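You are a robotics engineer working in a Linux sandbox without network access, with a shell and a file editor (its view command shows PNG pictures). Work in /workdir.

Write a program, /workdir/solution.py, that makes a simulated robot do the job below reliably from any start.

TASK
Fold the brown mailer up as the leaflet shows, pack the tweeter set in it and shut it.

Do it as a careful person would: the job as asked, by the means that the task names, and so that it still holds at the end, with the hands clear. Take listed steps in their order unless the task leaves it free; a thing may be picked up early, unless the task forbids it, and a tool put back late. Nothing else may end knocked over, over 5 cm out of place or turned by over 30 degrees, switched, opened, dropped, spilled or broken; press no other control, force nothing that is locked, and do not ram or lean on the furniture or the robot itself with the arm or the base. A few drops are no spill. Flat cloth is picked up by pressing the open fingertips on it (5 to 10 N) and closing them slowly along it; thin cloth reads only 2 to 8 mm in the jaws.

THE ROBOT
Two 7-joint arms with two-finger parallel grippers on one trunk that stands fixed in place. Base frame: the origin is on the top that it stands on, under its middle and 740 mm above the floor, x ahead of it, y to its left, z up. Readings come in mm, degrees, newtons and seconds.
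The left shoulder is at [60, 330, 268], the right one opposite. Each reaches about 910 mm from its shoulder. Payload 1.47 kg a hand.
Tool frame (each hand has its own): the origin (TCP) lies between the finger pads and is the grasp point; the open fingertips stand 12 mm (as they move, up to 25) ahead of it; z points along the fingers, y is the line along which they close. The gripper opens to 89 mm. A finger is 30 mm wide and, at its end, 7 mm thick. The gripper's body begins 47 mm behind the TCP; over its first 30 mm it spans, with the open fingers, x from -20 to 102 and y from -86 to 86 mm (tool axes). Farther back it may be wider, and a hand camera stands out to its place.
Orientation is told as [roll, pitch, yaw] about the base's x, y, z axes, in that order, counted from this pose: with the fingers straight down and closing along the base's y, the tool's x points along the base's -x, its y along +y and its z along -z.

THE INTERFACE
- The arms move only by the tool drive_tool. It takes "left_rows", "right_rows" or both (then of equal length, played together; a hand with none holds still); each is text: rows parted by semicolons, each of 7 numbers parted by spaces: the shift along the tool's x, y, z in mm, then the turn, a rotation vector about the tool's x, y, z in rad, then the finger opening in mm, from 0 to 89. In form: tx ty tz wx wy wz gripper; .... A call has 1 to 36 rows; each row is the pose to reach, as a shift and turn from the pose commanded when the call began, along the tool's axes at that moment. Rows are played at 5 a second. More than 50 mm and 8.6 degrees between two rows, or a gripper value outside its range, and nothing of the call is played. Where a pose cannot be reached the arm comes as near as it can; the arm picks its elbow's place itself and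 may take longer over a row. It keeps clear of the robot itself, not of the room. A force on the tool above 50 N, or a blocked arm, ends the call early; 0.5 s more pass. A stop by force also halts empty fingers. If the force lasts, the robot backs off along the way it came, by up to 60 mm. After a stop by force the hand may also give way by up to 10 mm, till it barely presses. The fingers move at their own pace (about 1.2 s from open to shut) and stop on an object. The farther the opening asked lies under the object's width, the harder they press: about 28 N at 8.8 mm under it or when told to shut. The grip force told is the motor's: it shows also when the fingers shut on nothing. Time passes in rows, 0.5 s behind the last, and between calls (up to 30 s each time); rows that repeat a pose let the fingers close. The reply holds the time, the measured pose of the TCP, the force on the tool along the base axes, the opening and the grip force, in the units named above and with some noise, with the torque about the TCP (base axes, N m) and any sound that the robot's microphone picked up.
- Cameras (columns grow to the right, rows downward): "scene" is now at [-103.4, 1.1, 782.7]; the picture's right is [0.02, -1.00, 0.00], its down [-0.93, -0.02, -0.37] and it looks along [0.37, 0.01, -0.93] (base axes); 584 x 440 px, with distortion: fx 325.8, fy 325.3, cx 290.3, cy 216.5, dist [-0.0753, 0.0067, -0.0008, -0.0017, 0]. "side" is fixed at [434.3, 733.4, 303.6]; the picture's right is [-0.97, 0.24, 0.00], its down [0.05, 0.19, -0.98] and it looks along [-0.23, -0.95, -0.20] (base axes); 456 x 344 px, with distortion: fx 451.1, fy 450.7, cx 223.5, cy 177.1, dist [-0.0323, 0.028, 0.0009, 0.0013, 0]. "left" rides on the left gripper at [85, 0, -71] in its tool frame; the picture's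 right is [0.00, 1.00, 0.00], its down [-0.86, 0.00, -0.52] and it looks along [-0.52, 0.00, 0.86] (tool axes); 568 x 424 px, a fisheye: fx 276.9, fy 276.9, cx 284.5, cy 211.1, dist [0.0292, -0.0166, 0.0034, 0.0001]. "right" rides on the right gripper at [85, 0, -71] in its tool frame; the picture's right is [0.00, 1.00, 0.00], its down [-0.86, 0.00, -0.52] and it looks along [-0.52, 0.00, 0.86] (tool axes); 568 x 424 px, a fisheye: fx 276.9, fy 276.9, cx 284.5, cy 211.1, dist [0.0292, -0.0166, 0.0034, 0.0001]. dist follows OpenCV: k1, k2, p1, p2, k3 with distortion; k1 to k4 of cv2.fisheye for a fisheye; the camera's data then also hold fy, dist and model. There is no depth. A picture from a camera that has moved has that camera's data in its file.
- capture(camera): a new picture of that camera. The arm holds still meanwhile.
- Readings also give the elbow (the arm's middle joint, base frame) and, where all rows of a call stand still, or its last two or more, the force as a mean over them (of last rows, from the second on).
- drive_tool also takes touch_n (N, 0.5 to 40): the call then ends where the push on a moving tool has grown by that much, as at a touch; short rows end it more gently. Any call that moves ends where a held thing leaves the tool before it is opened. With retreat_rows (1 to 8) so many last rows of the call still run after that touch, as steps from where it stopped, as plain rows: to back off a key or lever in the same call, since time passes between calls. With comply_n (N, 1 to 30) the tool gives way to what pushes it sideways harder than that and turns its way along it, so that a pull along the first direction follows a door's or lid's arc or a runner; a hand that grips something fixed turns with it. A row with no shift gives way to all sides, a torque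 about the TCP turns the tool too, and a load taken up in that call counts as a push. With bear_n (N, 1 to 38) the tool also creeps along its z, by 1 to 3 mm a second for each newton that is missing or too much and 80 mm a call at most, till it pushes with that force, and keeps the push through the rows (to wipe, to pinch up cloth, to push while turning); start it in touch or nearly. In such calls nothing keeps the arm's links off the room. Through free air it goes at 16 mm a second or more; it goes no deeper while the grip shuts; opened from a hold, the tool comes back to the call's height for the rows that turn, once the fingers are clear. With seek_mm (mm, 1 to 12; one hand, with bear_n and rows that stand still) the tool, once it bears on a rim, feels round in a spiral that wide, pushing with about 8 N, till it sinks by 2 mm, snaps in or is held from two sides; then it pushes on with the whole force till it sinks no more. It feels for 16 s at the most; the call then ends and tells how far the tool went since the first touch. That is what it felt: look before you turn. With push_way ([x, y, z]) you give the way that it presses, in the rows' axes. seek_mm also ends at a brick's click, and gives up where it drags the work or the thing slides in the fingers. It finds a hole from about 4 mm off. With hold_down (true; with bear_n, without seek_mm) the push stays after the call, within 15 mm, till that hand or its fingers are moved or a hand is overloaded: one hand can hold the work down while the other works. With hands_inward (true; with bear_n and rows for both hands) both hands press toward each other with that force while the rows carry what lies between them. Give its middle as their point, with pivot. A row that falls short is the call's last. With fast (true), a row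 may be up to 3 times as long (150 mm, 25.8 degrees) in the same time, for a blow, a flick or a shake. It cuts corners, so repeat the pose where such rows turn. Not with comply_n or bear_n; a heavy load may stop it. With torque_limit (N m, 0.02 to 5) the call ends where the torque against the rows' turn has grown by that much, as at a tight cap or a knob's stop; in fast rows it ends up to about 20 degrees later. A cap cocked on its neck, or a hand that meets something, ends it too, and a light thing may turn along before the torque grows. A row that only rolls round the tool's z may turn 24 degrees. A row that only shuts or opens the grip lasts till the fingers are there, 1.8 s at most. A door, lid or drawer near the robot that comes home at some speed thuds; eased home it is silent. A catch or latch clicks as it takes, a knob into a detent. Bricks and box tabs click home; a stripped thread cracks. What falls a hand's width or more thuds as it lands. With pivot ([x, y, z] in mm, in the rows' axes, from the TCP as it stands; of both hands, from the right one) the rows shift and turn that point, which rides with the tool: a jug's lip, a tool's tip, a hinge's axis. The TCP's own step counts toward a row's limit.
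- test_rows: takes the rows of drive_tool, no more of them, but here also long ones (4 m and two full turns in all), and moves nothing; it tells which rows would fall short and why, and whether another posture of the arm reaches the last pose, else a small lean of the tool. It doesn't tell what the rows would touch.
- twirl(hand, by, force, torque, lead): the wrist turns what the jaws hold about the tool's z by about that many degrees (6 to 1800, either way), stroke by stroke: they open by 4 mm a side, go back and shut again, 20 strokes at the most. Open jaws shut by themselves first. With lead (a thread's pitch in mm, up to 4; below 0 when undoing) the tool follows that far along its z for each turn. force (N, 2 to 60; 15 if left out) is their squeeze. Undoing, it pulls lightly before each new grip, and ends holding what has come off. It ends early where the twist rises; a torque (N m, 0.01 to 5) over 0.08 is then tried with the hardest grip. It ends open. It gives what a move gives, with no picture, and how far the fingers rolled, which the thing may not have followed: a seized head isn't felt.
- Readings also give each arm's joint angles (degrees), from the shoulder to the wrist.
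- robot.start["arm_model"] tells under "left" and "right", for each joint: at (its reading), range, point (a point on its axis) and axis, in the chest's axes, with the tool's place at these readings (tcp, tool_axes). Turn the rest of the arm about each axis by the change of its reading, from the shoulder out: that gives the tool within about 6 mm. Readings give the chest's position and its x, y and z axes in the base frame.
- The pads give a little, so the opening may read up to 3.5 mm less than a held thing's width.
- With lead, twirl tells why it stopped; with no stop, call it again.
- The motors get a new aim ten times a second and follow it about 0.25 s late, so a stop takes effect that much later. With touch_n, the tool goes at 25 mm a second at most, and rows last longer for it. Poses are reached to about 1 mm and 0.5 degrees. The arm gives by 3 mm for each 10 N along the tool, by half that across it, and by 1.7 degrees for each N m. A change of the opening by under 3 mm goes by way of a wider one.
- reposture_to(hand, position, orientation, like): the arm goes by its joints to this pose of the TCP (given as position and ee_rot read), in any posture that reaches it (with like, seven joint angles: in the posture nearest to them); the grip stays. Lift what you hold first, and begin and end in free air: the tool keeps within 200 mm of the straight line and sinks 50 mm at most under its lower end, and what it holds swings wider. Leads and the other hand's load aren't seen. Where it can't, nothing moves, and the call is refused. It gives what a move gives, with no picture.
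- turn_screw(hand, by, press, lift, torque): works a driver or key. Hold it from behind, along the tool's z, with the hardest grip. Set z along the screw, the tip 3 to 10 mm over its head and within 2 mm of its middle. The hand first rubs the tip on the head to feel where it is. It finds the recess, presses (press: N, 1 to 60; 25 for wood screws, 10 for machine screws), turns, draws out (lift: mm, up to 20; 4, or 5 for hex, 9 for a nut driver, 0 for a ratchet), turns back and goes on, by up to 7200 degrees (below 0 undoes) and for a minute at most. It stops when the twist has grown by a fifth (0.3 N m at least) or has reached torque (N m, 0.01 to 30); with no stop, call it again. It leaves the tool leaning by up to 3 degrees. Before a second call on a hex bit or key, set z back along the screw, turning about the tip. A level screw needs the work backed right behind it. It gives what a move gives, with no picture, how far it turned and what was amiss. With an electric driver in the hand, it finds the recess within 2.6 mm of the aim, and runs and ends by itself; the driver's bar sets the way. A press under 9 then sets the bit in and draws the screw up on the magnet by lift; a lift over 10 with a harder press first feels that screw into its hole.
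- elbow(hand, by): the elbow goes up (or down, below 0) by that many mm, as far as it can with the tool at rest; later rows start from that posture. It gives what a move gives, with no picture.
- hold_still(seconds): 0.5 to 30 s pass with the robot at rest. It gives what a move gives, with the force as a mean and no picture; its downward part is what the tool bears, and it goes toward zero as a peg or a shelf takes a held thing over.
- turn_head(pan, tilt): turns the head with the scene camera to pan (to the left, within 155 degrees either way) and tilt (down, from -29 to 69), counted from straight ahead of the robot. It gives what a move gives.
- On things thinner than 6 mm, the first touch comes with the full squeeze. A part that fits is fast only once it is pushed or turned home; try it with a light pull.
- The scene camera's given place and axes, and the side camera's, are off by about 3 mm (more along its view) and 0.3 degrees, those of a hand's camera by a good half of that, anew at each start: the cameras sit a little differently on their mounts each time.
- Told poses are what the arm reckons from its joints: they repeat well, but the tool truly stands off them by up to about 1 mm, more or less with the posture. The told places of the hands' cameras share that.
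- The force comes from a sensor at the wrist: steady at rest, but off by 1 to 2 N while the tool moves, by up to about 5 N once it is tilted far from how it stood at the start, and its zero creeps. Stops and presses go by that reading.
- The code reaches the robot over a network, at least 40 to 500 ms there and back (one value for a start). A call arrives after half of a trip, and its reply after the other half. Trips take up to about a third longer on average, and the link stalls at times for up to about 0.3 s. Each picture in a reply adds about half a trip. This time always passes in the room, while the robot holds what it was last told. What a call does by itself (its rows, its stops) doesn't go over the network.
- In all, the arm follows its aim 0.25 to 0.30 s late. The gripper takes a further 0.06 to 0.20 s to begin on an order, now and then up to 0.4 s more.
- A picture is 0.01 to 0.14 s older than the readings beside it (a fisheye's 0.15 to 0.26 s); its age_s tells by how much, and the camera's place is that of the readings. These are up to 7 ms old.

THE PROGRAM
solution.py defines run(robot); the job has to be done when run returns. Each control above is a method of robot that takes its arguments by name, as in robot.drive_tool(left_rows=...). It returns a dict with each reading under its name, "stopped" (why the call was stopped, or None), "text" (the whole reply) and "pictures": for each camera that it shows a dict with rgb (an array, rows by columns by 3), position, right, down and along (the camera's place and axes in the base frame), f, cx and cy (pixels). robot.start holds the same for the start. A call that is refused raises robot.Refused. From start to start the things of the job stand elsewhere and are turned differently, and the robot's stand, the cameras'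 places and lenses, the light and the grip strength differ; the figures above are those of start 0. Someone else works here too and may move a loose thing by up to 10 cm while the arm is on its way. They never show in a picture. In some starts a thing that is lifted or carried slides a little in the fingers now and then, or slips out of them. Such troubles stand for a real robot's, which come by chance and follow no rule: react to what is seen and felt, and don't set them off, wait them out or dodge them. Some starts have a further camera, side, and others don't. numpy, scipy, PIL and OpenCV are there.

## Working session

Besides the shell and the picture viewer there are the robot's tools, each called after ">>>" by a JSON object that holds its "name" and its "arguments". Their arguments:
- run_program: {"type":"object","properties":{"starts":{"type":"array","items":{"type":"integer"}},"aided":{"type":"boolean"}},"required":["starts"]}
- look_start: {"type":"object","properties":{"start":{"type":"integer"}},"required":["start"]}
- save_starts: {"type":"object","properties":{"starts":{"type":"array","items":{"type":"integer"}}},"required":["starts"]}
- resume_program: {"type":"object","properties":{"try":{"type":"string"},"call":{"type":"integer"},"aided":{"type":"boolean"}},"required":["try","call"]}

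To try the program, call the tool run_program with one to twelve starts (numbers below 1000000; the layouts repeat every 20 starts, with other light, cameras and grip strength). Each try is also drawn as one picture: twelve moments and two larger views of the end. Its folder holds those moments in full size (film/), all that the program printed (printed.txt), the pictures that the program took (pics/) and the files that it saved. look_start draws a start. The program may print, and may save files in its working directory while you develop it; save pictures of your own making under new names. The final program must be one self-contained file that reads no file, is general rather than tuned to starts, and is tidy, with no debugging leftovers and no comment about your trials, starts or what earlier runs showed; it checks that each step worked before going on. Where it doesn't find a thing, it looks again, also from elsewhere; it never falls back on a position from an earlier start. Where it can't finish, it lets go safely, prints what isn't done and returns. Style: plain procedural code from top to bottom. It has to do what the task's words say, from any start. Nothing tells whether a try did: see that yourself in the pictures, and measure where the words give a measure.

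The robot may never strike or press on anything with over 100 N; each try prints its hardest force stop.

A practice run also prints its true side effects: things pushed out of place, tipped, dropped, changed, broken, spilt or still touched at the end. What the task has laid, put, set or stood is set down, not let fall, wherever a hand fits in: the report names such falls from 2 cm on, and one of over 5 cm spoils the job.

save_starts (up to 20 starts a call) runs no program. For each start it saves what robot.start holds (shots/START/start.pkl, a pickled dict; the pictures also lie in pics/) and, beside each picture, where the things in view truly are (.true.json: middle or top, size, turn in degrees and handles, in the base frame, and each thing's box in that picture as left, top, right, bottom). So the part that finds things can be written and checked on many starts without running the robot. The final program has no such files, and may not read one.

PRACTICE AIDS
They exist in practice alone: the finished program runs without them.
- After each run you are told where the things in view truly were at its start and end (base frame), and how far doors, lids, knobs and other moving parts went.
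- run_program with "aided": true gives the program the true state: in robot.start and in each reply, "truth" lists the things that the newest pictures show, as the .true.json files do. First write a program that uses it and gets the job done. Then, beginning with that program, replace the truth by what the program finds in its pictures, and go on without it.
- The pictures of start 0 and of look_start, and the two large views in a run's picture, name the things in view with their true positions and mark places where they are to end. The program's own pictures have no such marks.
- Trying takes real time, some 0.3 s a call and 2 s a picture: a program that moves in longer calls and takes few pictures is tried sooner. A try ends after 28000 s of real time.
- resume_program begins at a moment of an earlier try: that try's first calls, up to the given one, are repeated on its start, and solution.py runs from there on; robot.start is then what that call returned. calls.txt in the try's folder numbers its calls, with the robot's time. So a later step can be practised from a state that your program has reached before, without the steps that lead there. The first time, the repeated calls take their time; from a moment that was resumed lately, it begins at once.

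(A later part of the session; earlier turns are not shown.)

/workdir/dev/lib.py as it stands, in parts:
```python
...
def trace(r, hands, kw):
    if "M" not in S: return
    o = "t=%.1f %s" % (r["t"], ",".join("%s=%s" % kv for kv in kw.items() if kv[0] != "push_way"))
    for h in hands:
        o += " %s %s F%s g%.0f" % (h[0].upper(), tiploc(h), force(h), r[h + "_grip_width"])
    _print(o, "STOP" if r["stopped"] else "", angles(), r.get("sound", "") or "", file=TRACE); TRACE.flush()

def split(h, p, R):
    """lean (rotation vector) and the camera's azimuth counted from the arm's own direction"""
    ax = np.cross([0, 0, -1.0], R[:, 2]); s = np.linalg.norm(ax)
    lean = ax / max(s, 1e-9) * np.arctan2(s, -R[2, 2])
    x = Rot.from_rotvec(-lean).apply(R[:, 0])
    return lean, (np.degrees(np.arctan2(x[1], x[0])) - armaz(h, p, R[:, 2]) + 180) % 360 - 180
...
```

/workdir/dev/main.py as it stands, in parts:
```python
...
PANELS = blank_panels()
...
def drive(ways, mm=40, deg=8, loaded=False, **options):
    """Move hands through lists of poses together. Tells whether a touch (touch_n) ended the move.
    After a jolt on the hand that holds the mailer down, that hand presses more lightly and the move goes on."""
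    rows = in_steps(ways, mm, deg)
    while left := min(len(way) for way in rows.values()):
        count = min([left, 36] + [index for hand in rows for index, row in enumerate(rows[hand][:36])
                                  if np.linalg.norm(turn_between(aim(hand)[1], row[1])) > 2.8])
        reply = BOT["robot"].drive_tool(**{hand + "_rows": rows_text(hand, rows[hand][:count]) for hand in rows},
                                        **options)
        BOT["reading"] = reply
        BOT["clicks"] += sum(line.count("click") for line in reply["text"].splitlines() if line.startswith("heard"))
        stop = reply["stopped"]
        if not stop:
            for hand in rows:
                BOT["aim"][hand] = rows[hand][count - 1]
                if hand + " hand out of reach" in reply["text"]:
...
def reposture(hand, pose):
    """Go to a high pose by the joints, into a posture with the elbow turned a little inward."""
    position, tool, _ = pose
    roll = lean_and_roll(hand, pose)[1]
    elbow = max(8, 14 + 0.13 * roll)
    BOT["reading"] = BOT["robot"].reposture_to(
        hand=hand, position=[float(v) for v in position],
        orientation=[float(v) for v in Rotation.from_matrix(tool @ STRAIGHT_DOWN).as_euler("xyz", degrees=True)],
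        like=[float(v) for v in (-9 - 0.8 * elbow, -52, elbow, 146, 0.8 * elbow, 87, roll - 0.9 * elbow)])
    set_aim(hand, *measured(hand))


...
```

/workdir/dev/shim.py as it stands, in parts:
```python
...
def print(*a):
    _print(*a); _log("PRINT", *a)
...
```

View /workdir/runs/075_start406/film.png

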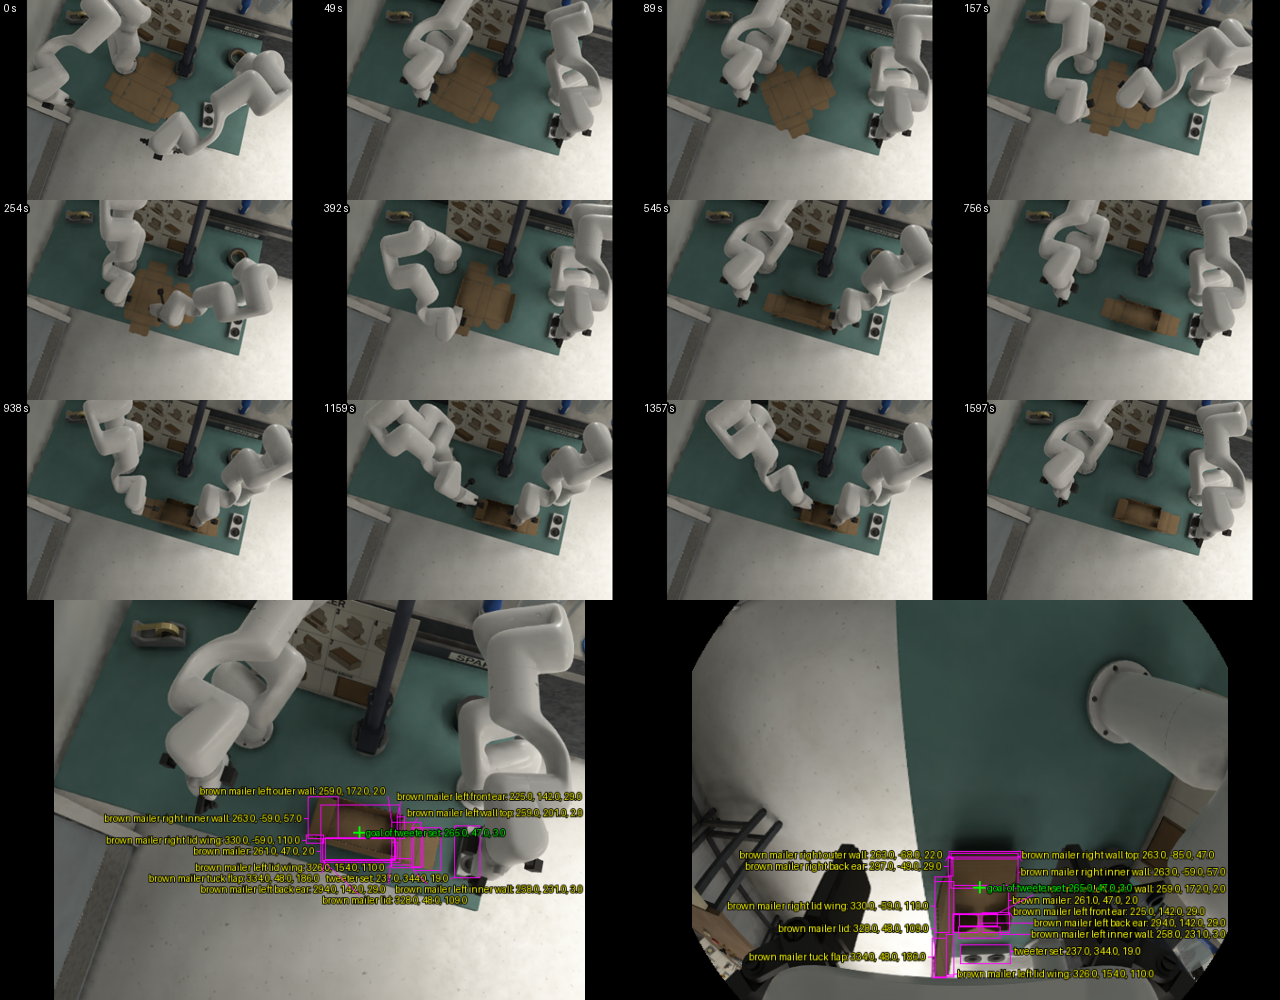

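View /workdir/runs/075_start416/film.png

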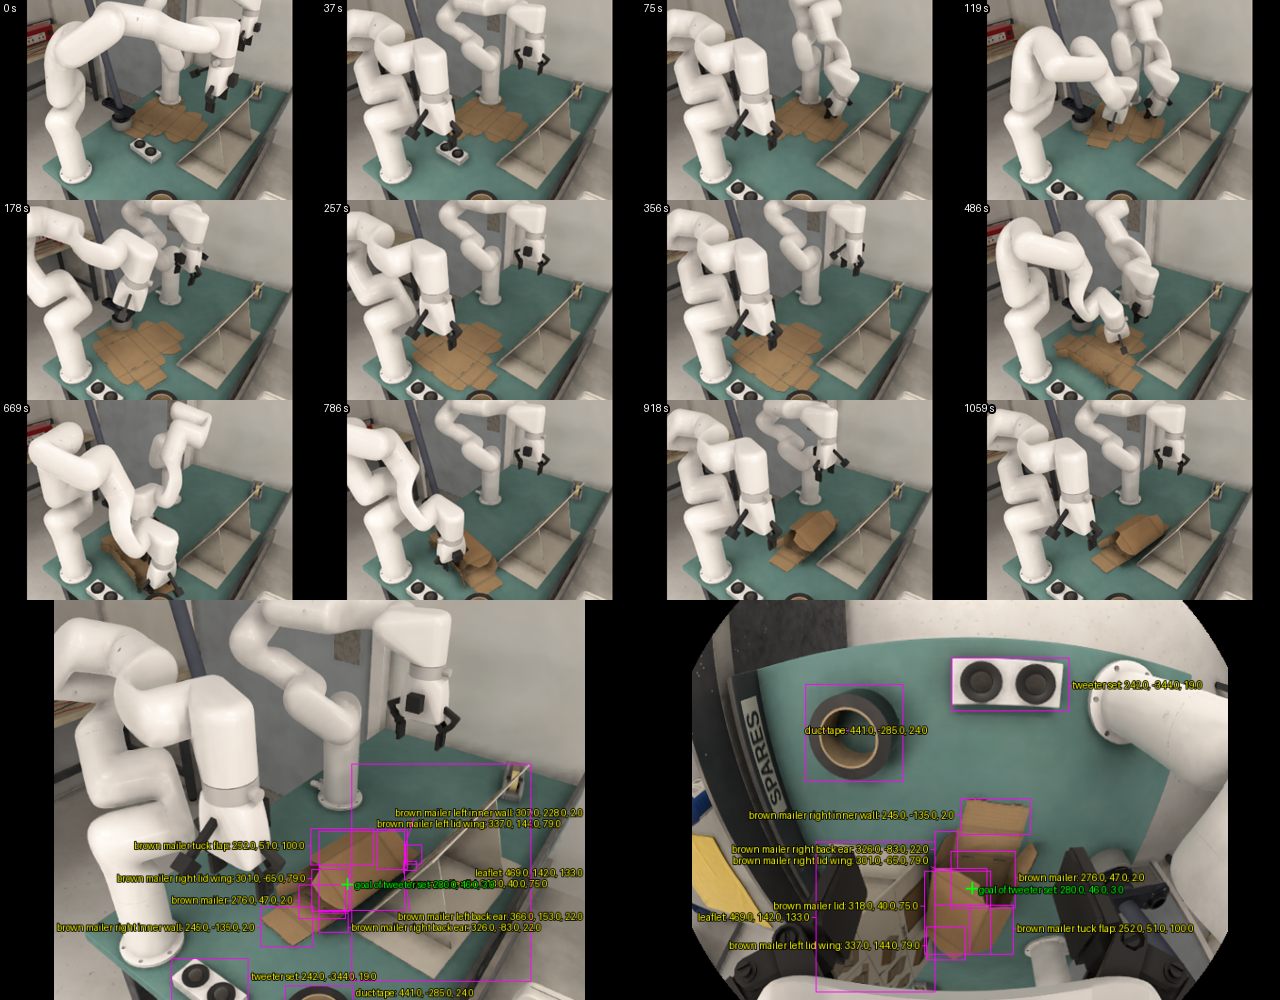

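```bash
cd /workdir; python3 - <<'E'
from PIL import Image, ImageDraw
def sheet(run,fs,out,cols=4):
    o=Image.new('RGB',(440*cols,330*((len(fs)+cols-1)//cols)))
    for i,f in enumerate(fs):
        t=Image.open(f'runs/{run}/pics/{f}.png').convert('RGB').crop((64,40,504,370)); ImageDraw.Draw(t).text((3,3),f,fill=(255,255,0))
        o.paste(t,((i%cols)*440,(i//cols)*330))
    o.save(out)
sheet('075_start406',['444_right','448_right','489_right','493_right','532_right','537_right','750_right','754_right'],'dev/v406.png')
sheet('075_start416',['367_left','368_right','378_left','396_left','397_right','424_right','428_right','436_left'],'dev/v416.png')
E
awk '$1>=318 && $1<=376' runs/075_start416/calls.txt | awk '{printf "%s %.1f %s; ", $1,$2-p,$4; p=$2}' | sed 's/drive_tool/d/g; s/reposture_to/R/g'; echo; for n in look fit; do sed -n "/^def $n(/,/^\$/p" dev/main.py; done; grep -l "roll_side" runs/067_start100/trace.txt; grep "lift_side\|roll_side" runs/067_start100/trace.txt | sed -n 8,40p | cut -c1-170
```

```text
318 696.7 d; 319 0.3 capture; 320 0.4 capture; 321 5.4 d; 322 2.8 d; 323 2.0 d; 324 1.8 d; 325 1.8 d; 326 1.8 d; 327 1.8 d; 328 1.8 d; 329 0.2 capture; 330 5.6 R; 331 2.0 d; 332 2.2 d; 333 2.8 d; 334 7.0 d; 335 9.7 hold_still; 336 5.6 d; 337 2.0 d; 338 2.4 d; 339 5.2 R; 340 1.6 d; 341 2.1 d; 342 1.2 d; 343 1.4 d; 344 2.2 d; 345 3.8 d; 346 0.2 capture; 347 0.5 capture; 348 6.3 R; 349 3.0 d; 350 2.6 d; 351 2.2 d; 352 2.6 d; 353 2.8 d; 354 2.6 d; 355 1.5 d; 356 1.4 d; 357 2.0 d; 358 3.2 d; 359 1.4 elbow; 360 4.1 d; 361 3.9 d; 362 1.2 elbow; 363 1.2 elbow; 364 2.8 d; 365 1.7 d; 366 1.8 d; 367 1.8 d; 368 1.8 d; 369 1.8 d; 370 5.1 R; 371 2.6 d; 372 0.2 capture; 373 2.8 d; 374 5.1 R; 375 1.6 d; 376 0.3 capture; 
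def look(outcome=None, trust=250):
    """Look at the mailer from the hands' rests, and also from the front once it has its lid away from the robot.
    A hand that holds it stays where it is."""
    holder, views, before = BOT["holder"], [], dict(MODEL)
    if not holder:
        withdraw()
    for hand in [OTHER[holder]] if holder else HANDS:
        if MODEL["yaw"] < -60:
            travel(hand, at([-170 * SIDE[hand], -15, 250], upright((0, -1)), 89, frame=side_station(-SIDE[hand])))
            views.append(capture(hand))
        rest(hand)
        views.append(capture(hand))
    if not fit(views, outcome or {}, trust) and holder:
        MODEL.update(before)
        withdraw()
        look(outcome, trust)
        raise Mishap("the mailer couldn't be made out beside the hand that held it")

def fit(views, outcome, trust):
    """Bring the model up to date. outcome gives the angles meant for the hinges that were worked, and trust
    tips the scales for or against it where the pictures show little of them."""
    before = dict(MODEL)
    loose = {"x": 8, "y": 8, "yaw": 3, **dict.fromkeys(outcome, 12)}
    options = []
    best = before
    for share in (1, 0.6, 0.25, 0, 1) if outcome else (0,):
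        start = {**before, **{name: before[name] + (angle - before[name]) * share for name, angle in outcome.items()}}
        MODEL.update(start, **{key: best[key] for key in PLACE})
        options.append((search(views, loose) + trust * share, start, dict(MODEL)))
        _, start, best = max(options, key=lambda option: option[0])
    MODEL.update(best)
    spread = {**{name: 4 for name in HINGES if abs(MODEL[name]) > 1 and name not in ROOM["fixed"]}, **loose}
    if refine(views, spread, start) > 0.6:
        return True
    MODEL.update(start)
    spread = {**{key: 3 * size for key, size in spread.items()}, "x": 40, "y": 40, "yaw": 12}
    search(views, spread)
    return refine(views, spread, start) > 0.45

runs/067_start100/trace.txt
#424 982.3 press_edge<lift_side R[222.9 -0.3 1.1] F[10.5 2. 1.3] g0 | M=269,47,-90
#425 983.7 lift<lift_side R[222.3 -0.8 9.5] F[10. 0.9 0.2] g0 | M=269,48,-90 ro=2 rt=3 ri=2
#426 985.1 lift<lift_side R[219.3 -0.7 21.5] F[8.1 0. 1.1] g0 | rt=10 ri=10
#427 986.5 lift<lift_side R[215.5 -0.8 32.8] F[5.5 -0.3 1.1] g0 | ro=4 rt=14 ri=13
#428 988.2 lift<lift_side R[209.4 -0.5 44.6] F[4.7 -0.6 1.6] g0 | ro=8 rt=19 ri=15
#429 989.4 lift_side<roll_side R[231.9 -0.3 1.6] F[-0.4 0.6 0.1] g0 | ro=0 rt=3 ri=-0
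#430 992.7 press_edge<lift_side R[222.8 0.1 1.3] F[0.3 0.3 -0.1] g0 TOUCH |
#431 993.9 press_edge<lift_side R[222.8 0.1 1.2] F[2.5 0.5 0. ] g0 |
#432 995.3 lift<lift_side R[221. -0.2 12.5] F[6. 0.6 0.3] g0 | rt=9 ri=4
#433 996.9 lift<lift_side R[216.7 -0.6 26.9] F[5.2 0.5 0.9] g0 | ro=2 rt=16 ri=11
#434 998.9 lift<lift_side R[207.1 -0.3 48.1] F[3.6 -0.7 0.8] g0 | ro=11 rt=20 ri=13
#435 1001.3 lift<lift_side R[186.6 0.1 72.6] F[1.4 -0.6 -0.2] g0 | ro=25 rt=28
#436 1003.9 lift<lift_side R[157.5 -0.2 91.2] F[1.1 0.2 0.2] g0 | ro=43 rt=31 ri=11
#437 1008.5 lift_side<roll_side R[69. -11. 61.2] F[0.2 1.4 1.7] g0 | rfe=90 ro=90 rt=72
#438 1012.1 lift_side<roll_side R[93.3 -11. 54.9] F[-0.4 -0.3 1.6] g38 | ro=80 rt=84 ri=9
#439 1017.3 roll_side<fold_up R[88.4 -11.6 10.4] F[-1.6 0.4 1. ] g34 | ro=89 rt=98 ri=60
#440 1019.1 bear<roll_side L[-60.9 -10.8 5. ] F[1.8 3.2 13.5] g32 |
#441 1022.1 roll_side<fold_up R[98.6 -11.5 24.3] F[-8.3 0.5 -4.2] g9 | M=268,42,-90 tilt1 rt=70 ri=110
#442 1023.5 roll_side<fold_up R[98.3 -11.5 24.5] F[-0.4 0.3 -3.7] g9 |
#443 1024.9 roll_side<fold_up R[97.5 -11.2 20.8] F[3.7 -1.6 3.5] g9 | M=269,44,-90 rt=72 ri=108
#444 1026.3 roll_side<fold_up R[97.2 -11.1 20.7] F[5.9 -5.2 14.5] g9 | M=269,44,-89 ro=90
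#445 1028.5 roll_side<fold_up R[97.3 -11. 21. ] F[-0.5 0.4 -0.3] g30 | rt=76 ri=103
#446 1030.2 roll_side<fold_up R[96.3 -11.9 75.7] F[-0.4 0.5 -0.5] g30 |
#477 1102.8 come_in<roll_side R[86.2 -12.6 19.2] F[-0.2 0.6 -0.3] g52 q[-7 0 62 154 0 27 -125] |
#478 1104.4 roll_side<fold_up R[90. -12.5 9.3] F[-0.3 0.4 -0.2] g34 |
#479 1106.2 bear<roll_side L[-58. -12.4 5.3] F[1.3 2.3 11.5] g32 |
#480 1109.2 roll_side<fold_up R[98. -12.7 24.4] F[-9.2 0.7 -5. ] g12 | M=268,41,-89 tilt1 lo=2
#481 1110.8 roll_side<fold_up R[97.1 -12.7 24.7] F[-5.5 0.8 -0.4] g10 | M=268,41,-89 tilt2
#482 1112.2 roll_side<fold_up R[97.3 -12.4 19.5] F[-1.8 0.6 -0.2] g10 | M=268,41,-89 rt=80
#483 1113.6 roll_side<fold_up R[96.6 -12.2 19. ] F[4.4 -4.6 17.8] g10 !heard: click, click | M=268,42,-89
#484 1115.4 roll_side<fold_up R[96.7 -12.3 19.1] F[-0.6 0.2 -0.4] g30 | ri=99
#485 1116.8 roll_side<fold_up R[98. -12.5 75. ] F[-0.3 0.2 -0.3] g30 |
#533 1225.5 right_walls<roll_side L[-60.4 -95.1 36.2] F[-0.7 -0.1 -0.5] g0 |
```

View /workdir/dev/v406.png

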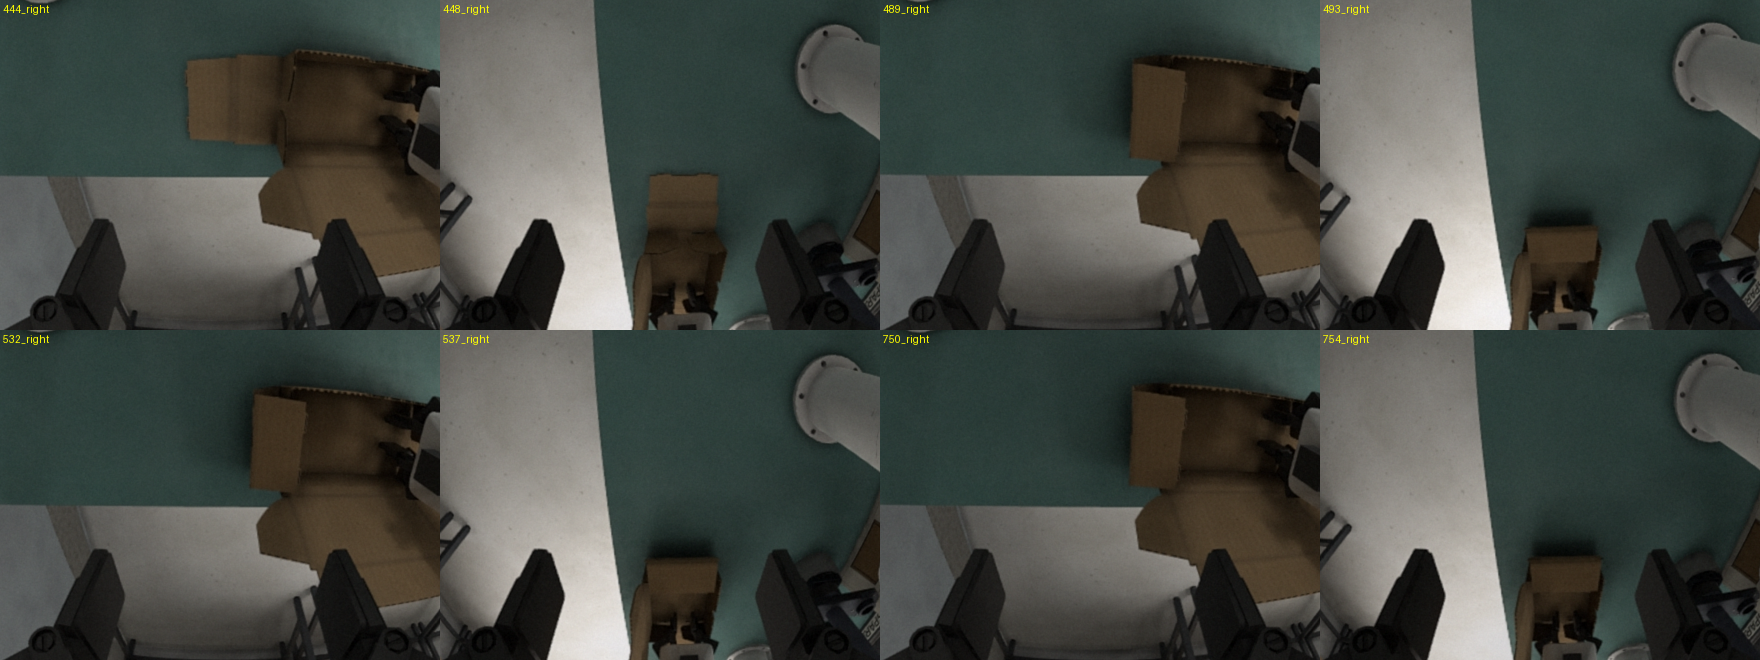

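View /workdir/dev/v416.png

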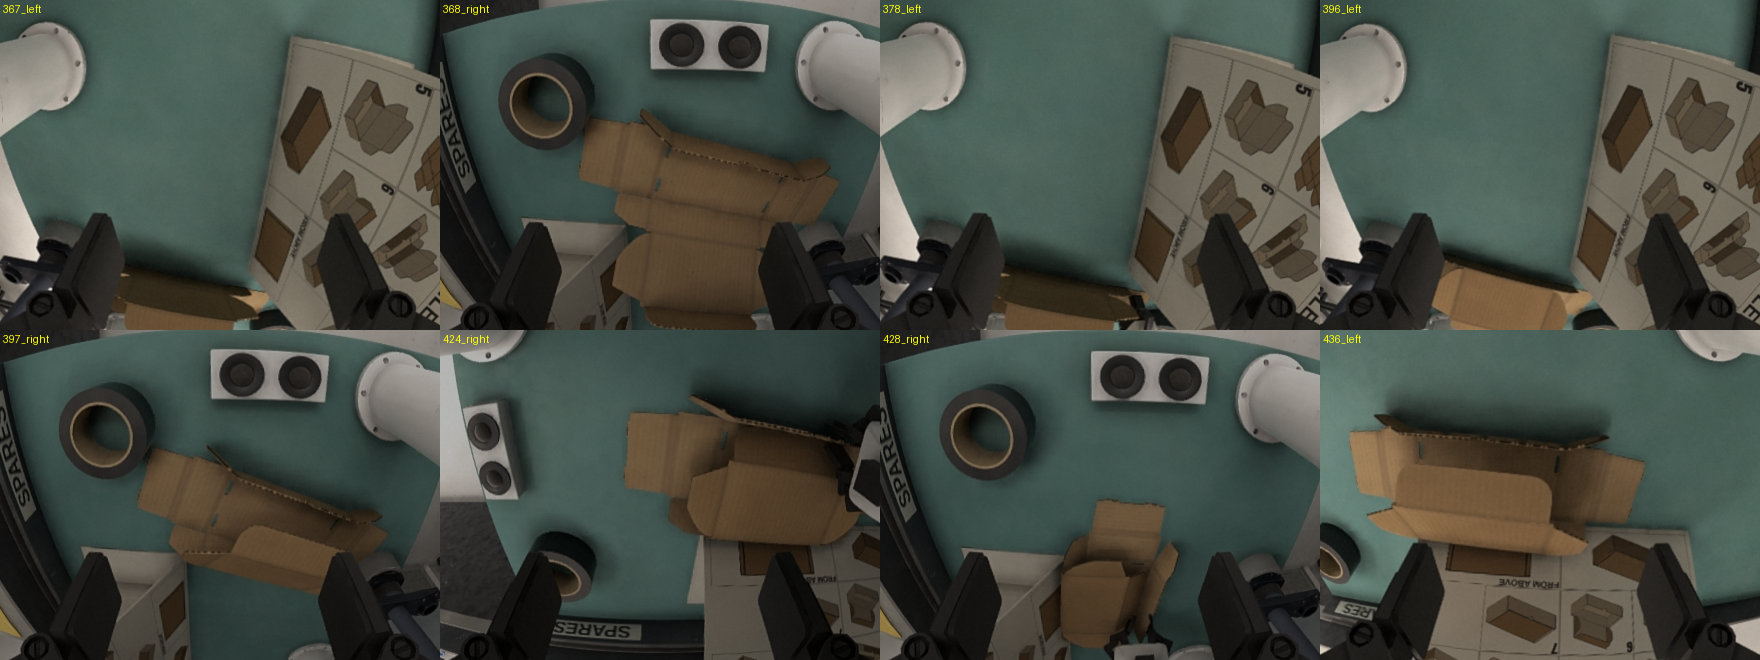

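```bash
cd /workdir; python3 - <<'E'
import glob,re
for r in sorted(glob.glob('/workdir/runs/06[0-8]_*/trace.txt')):
    S={}; out=[]; prev=''
    for l in open(r):
        if '|' not in l: continue
        who=l.split()[2]
        side='r' if ' R[' in l else 'l'
        if who.startswith('right_walls') and not prev.startswith('right_walls') : out.append('| pre F%s B%s'%(S.get('FW'),S.get('BW')))
        if who.startswith('touch_table<lift_side') and not prev.startswith('touch_table<lift'): out.append('post F%s B%s e%s/%s'%(S.get('FW'),S.get('BW'),S.get(side+'fe'),S.get(side+'be')))
        for k,v in re.findall(r' (\w+)=(-?\d+)(?=\s)',l.split('|')[-1]+' '): S[k]=int(v)
        if who.startswith('roll_side') and (prev.startswith('lift_side') or prev.startswith('come_in<roll')): out.append('[%s t%s i%s]'%(prev[:4],S.get(side+'t'),S.get(side+'i')))
        prev=who
    if out: print(r.split('/')[3][:13].replace('start',''),' '.join(out)[:230])
E
grep "press_back\|raise_back" runs/068_start136/trace.txt | cut -c1-190
```

```text
060_3 | pre F88 B78 post F88 B88 e90/92 | pre F88 B88 post F91 B88 e90/92 [lift t98 i60] | pre F91 B88 post F91 B88 e87/89 [lift t98 i61]
060_5 | pre F74 B80 post F90 B88 e88/92 [lift t98 i59] | pre F89 B83 | pre F83 B83 post F89 B89 e86/91 [lift t98 i58]
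060_7 | pre F87 B80 post F87 B87 e86/91 [lift t98 i54] | pre F89 B83 post F89 B87 e89/91 [lift t98 i57]
062_10 | pre F85 B80 post F85 B88 e87/91 [lift t98 i60] | pre F89 B88 post F91 B88 e88/90 [lift t98 i61] [come t2 i109] [come t34 i68]
062_15 | pre F87 B79 post F88 B88 e90/91 [lift t98 i57] [come t4 i107] [come t28 i78]
062_19 | pre F86 B81 post F91 B87 e86/89 [lift t98 i61] | pre F89 B87 post F89 B87 e88/88 [lift t98 i60]
066_10 | pre F87 B80 post F90 B87 e89/92 [lift t94 i7] [come t78 i102] | pre F90 B87 post F90 B87 e90/90 [lift t98 i59]
066_15 | pre F87 B82 post F91 B87 e89/92 [lift t98 i60] [come t78 i101] | pre F89 B87 post F89 B87 e87/93 [lift t98 i60] [come t77 i102]
066_16 | pre F88 B82 post F91 B87 e88/92 [lift t98 i60] [come t78 i101] | pre F89 B87 post F91 B87 e85/88 [lift t94 i7] [come t78 i101]
066_3 | pre F86 B80 post F91 B88 e90/92 [lift t98 i59] [come t77 i102] | pre F91 B88 post F89 B89 e92/89 [lift t94 i6] [come t78 i102]
067_100 | pre F87 B76 post F90 B87 e88/91 [lift t98 i60] [come t78 i101] | pre F90 B87 post F90 B87 e88/89 [lift t98 i61]
067_101 | pre F88 B79 post F90 B87 e89/91 [lift t98 i58] [come t77 i102] | pre F90 B89 post F90 B89 e89/92 [lift t94 i7]
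067_102 | pre F87 B79 post F89 B87 e88/90 [lift t98 i58] [come t78 i101] | pre F89 B87 post F89 B87 e89/89 [lift t98 i58] [come t78 i101]
067_104 | pre F87 B79 post F90 B88 e87/91 [lift t94 i7] [come t77 i102] | pre F89 B89 post F89 B89 e87/88 [lift t90 i9] [come t78 i102]
067_106 | pre F88 B82 post F90 B88 e88/90 [lift t98 i57] [come t78 i101] | pre F90 B88 post F90 B88 e88/90 [lift t98 i59]
067_108 | pre F86 B79 post F91 B88 e88/89 [lift t98 i61] [come t78 i101] | pre F90 B88 post F90 B88 e87/91 [lift t98 i60] [come t78 i101]
067_109 | pre F86 B79 post F91 B87 e89/90 [lift t98 i59] [come t77 i102] | pre F90 B87 post F90 B87 e88/92 [lift t98 i60] [come t77 i102]
067_111 | pre F87 B78 post F87 B87 e88/91 [lift t98 i59] [come t77 i102] | pre F89 B87 post F91 B87 e87/92 [lift t98 i61] [come t78 i102]
067_113 | pre F87 B80 post F87 B88 e88/91 [lift t95 i7] [come t78 i102] | pre F89 B88 post F89 B88 e88/91 [lift t90 i6] [come t77 i102]
067_114 | pre F86 B80 post F89 B88 e87/89 [lift t98 i61] [come t77 i102] [come t79 i99] | pre F89 B88 post F89 B88 e88/91 [lift t98 i61] [come t77 i102] [come t79 i99]
067_117 | pre F87 B80 post F89 B88 e89/91 [lift t98 i59] [come t78 i101] | pre F90 B88 post F90 B88 e86/90 [lift t98 i61] [come t78 i101]
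067_118 | pre F87 B80 post F87 B88 e89/91 [lift t92 i6] | pre F89 B88 post F89 B88 e87/91 [lift t94 i7]
068_125 | pre F87 B79 post F90 B87 e87/90 [lift t98 i59] | pre F90 B87 post F90 B87 e88/89 [lift t98 i61]
068_127 | pre F86 B79 post F90 B88 e88/91 [lift t98 i58] | pre F90 B88 post F90 B88 e87/90 [lift t94 i7]
068_132 | pre F88 B79 post F90 B87 e87/92 [lift t98 i59] | pre F90 B87 post F90 B89 e88/90 [lift t98 i60]
068_134 | pre F88 B81 post F91 B87 e91/93 [lift t98 i57] | pre F90 B87 post F90 B90 e88/90 [lift t88 i8]
068_135 | pre F88 B83 post F91 B88 e88/92 [lift t98 i58] | pre F91 B88 post F91 B90 e89/90 [lift t94 i8]
068_136 | pre F88 B81 post F91 B87 e88/89 [lift t90 i6] | pre F91 B87 post F91 B87 e88/91 [lift t98 i58]
068_137 | pre F87 B80 post F91 B88 e88/88 [lift t98 i60] | pre F91 B88 post F91 B89 e88/91 [lift t98 i60]
068_139 | pre F86 B80 post F90 B88 e88/89 [lift t98 i59] | pre F90 B88 post F90 B90 e87/89 [lift t98 i60]
#213 409.4 hold_down<raise_back R[79.2 -15.2 6.3] F[0.7 0.5 1.4] g0 TOUCH |
#221 423.8 come_in<raise_back L[-33.5 221. 26.9] F[-0.3 0.3 1. ] g72 q[29 -12 32 164 38 36 28] |
#222 425.9 pinch<raise_back L[-35.3 221.3 20.9] F[-1.7 2. 1.3] g3 | TF=85
#223 430.7 swing<raise_back L[-36. 14.5 178.3] F[-4.6 1.4 3. ] g3 q[29 5 42 118 13 61 65] | BW=100 LID=8 TF=-21 rw=-6
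#224 432.0 raise_back<fold_up R[75.1 -16.3 21.4] F[0.5 -0.7 -1.3] g0 | M=214,-150,2 BW=98 TF=-19 rw=-11
#225 434.6 raise_back<fold_up R[245. -276.4 171. ] F[0.4 0.6 -0.1] g0 | rw=-1
#226 436.0 swing<raise_back L[-32.7 -27.2 164.5] F[0.4 -0.8 6. ] g3 q[36 20 40 103 0 67 77] | M=214,-151,2 BW=113 TF=-27
#227 444.6 raise_back<fold_up L[-32.8 -27.4 164.3] F[0.6 -0.8 5.6] g3 R[245.1 -276.3 171.3] F[0.7 0.5 -0.1] g0 |
#228 446.8 raise_back<fold_up L[-34. 80.5 181.6] F[-0.2 0. 0.7] g3 | M=212,-153,1 tilt1 BW=76 LID=3 TF=5
#229 448.2 raise_back<fold_up L[-33.9 80.4 182.2] F[-0.2 0.1 0.7] g40 | M=212,-154,2 BW=72
#230 449.2 raise_back<fold_up L[-34.9 86.6 252.8] F[-0.2 -0.3 0.9] g40 | M=212,-155,2 BW=62 LID=1
#241 469.8 bring_to<press_back R[18.9 -53.6 29.8] F[0.5 0.5 -0.1] g3 | M=211,-149,-3 BW=60
#242 471.4 bring_to<press_back R[11.1 -53.9 30. ] F[0.7 0.6 -0.1] g3 | M=210,-148,-10
#243 472.8 bring_to<press_back R[3.9 -54. 30.6] F[0.2 0.8 0.2] g3 | M=208,-147,-14 tilt1 BW=58
#250 489.9 hold_down<press_back R[171. 0.8 5.9] F[0.6 0.6 0.9] g70 TOUCH |
#260 509.9 come_in<press_back L[30. 174.8 158.8] F[-0.1 -0. 0.7] g0 q[16 -25 38 147 21 46 -156] |
#261 517.0 press_back<fold_up L[31. 24.1 29.7] F[-3.2 9.7 27.4] g0 | BW=143 TF=2 rbe=-9 lbe=-9
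#262 526.5 press_back<fold_up L[31.1 22.3 24.4] F[0. 0.3 13.1] g0 R[170.9 -4.1 4.2] F[0.2 -0.6 24.5] g75 | BW=151 rbe=-38 lbe=-38
#263 532.0 press_back<fold_up L[30.1 107.2 247. ] F[0. 0.2 0.8] g0 | BW=88 rbe=-18 lbe=-18
```

```bash
cd /workdir; sed -n '/^def on_panel/,/^$/p;/^def at(/,/^$/p;/^def come_in/,/^$/p;/^def bear/,/^$/p;/^def upright/,/^$/p;/^def wait/,/^$/p' dev/main.py; python3 - <<'E'
import sys; sys.path.insert(0,'/workdir/dev')
import main as m
for k in (("outer",1),("top",1),("inner",1),("front ear",1)): print(k,[ (x.tolist() if hasattr(x,'tolist') else x) for x in m.PANELS[k]])
E
```

```text
def upright(camera, lean=(0, 0)):
    """Tool axes with the fingers down, the camera toward (x, y) and the wrist leaning toward +x and +y."""
    return axes([*-np.tan(np.radians(lean)), -1], [*camera, 0])

def on_panel(name, x, y):
    """Where a point of the flat blank is now, in the mailer's frame."""
    turn, origin = panel_frames(MODEL)[name]
    return turn @ [x, y, 0] + origin

def at(point, tool, opening=0, spot=(0, 0, 0), frame=None):
    """The pose that puts the fingertips' middle (or a spot beside it) on a point of the mailer or another frame."""
    x, y, yaw = place() if frame is None else frame
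    turn = rot("z", yaw)
    return turn @ (point - tool @ (np.array([0, 0, reach_of(opening)]) + spot)) + [x, y, 0], turn @ tool, opening

def wait(seconds):
    BOT["reading"] = BOT["robot"].hold_still(seconds=seconds)

def come_in(hand, pose, offset, height=TRAVEL_Z):
    """Travel to an offset from a pose and go the rest of the way with care."""
    travel(hand, moved(pose, offset), height)
    if go(hand, pose, mm=5, touch_n=7):
        raise Mishap("the %s hand met something on its way in" % hand)

def bear(hand, newtons, aside=(0, 0, 0)):
    """Press straight down, and keep pressing after the call."""
    position, tool, opening = aim(hand)
    position = position + world_way(aside)
    BOT.update(holder=hand, hold=newtons)
    BOT["reading"] = BOT["robot"].drive_tool(
        **{hand + "_rows": rows_text(hand, [(position, tool, opening)] * 5)},
        bear_n=newtons, hold_down=True, push_way=[float(v) for v in tool.T @ -UP])
    if BOT["reading"]["stopped"]:
        set_aim(hand, *measured(hand))
    else:
        set_aim(hand, np.r_[position[:2], measured(hand)[0][2] - 0.3 * newtons], tool)

('outer', 1) ['base', (98.3, 0, 0), (0, -1, 0), [(98.3, -56), (151.3, -56), (151.3, 56), (98.3, 56)]]
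('top', 1) [('outer', 1), (151.3, 0, 0), (0, -1, 0), [(151.3, -53.5), (158, -53.5), (158, 53.5), (151.3, 53.5)]]
('inner', 1) [('top', 1), (158, 0, 0), (0, -1, 0), [(158, -53), (208.5, -50.5), (208.5, 50.5), (158, 53)]]
('front ear', 1) ['front', (95, 0, 0), (0, -1, 0), [(95, -58), (147.5, -58), (147.5, -90), (124, -104), (95, -106)]]
```

```bash
cd /workdir && cmp solution.py dev/final_c.py && echo same; wc -l solution.py; ls dev | head -80
```

```text
same
1556 solution.py
__pycache__
arm.py
assist.py
cam.py
dry.py
ed.py
final_a.py
final_b.py
final_c.py
geo.py
good_066.py
good_067.py
good_068.py
kin.py
kin0.py
last
leaf315.png
leaf315b.png
lg
lg2
lib.py
main.py
mk
mont.py
old_p3_cage.py
ops.py
p1.py
p2.py
p3.py
p4.py
p9.py
plan.png
plotplan.py
rs
shim.py
simdrag.py
sum
t1.py
t10.py
t11.py
t12.py
t13.py
t14.py
t15.py
t16.py
t17.py
t18.py
t2.py
t20.py
t3.py
t4.py
t5.py
t6.py
t7.py
t8.py
t9.py
top.py
tr
v316.png
v406.png
v416.png
x1.py
x2.py
x20.py
x21.py
x22.py
x3.py
xr.py
```

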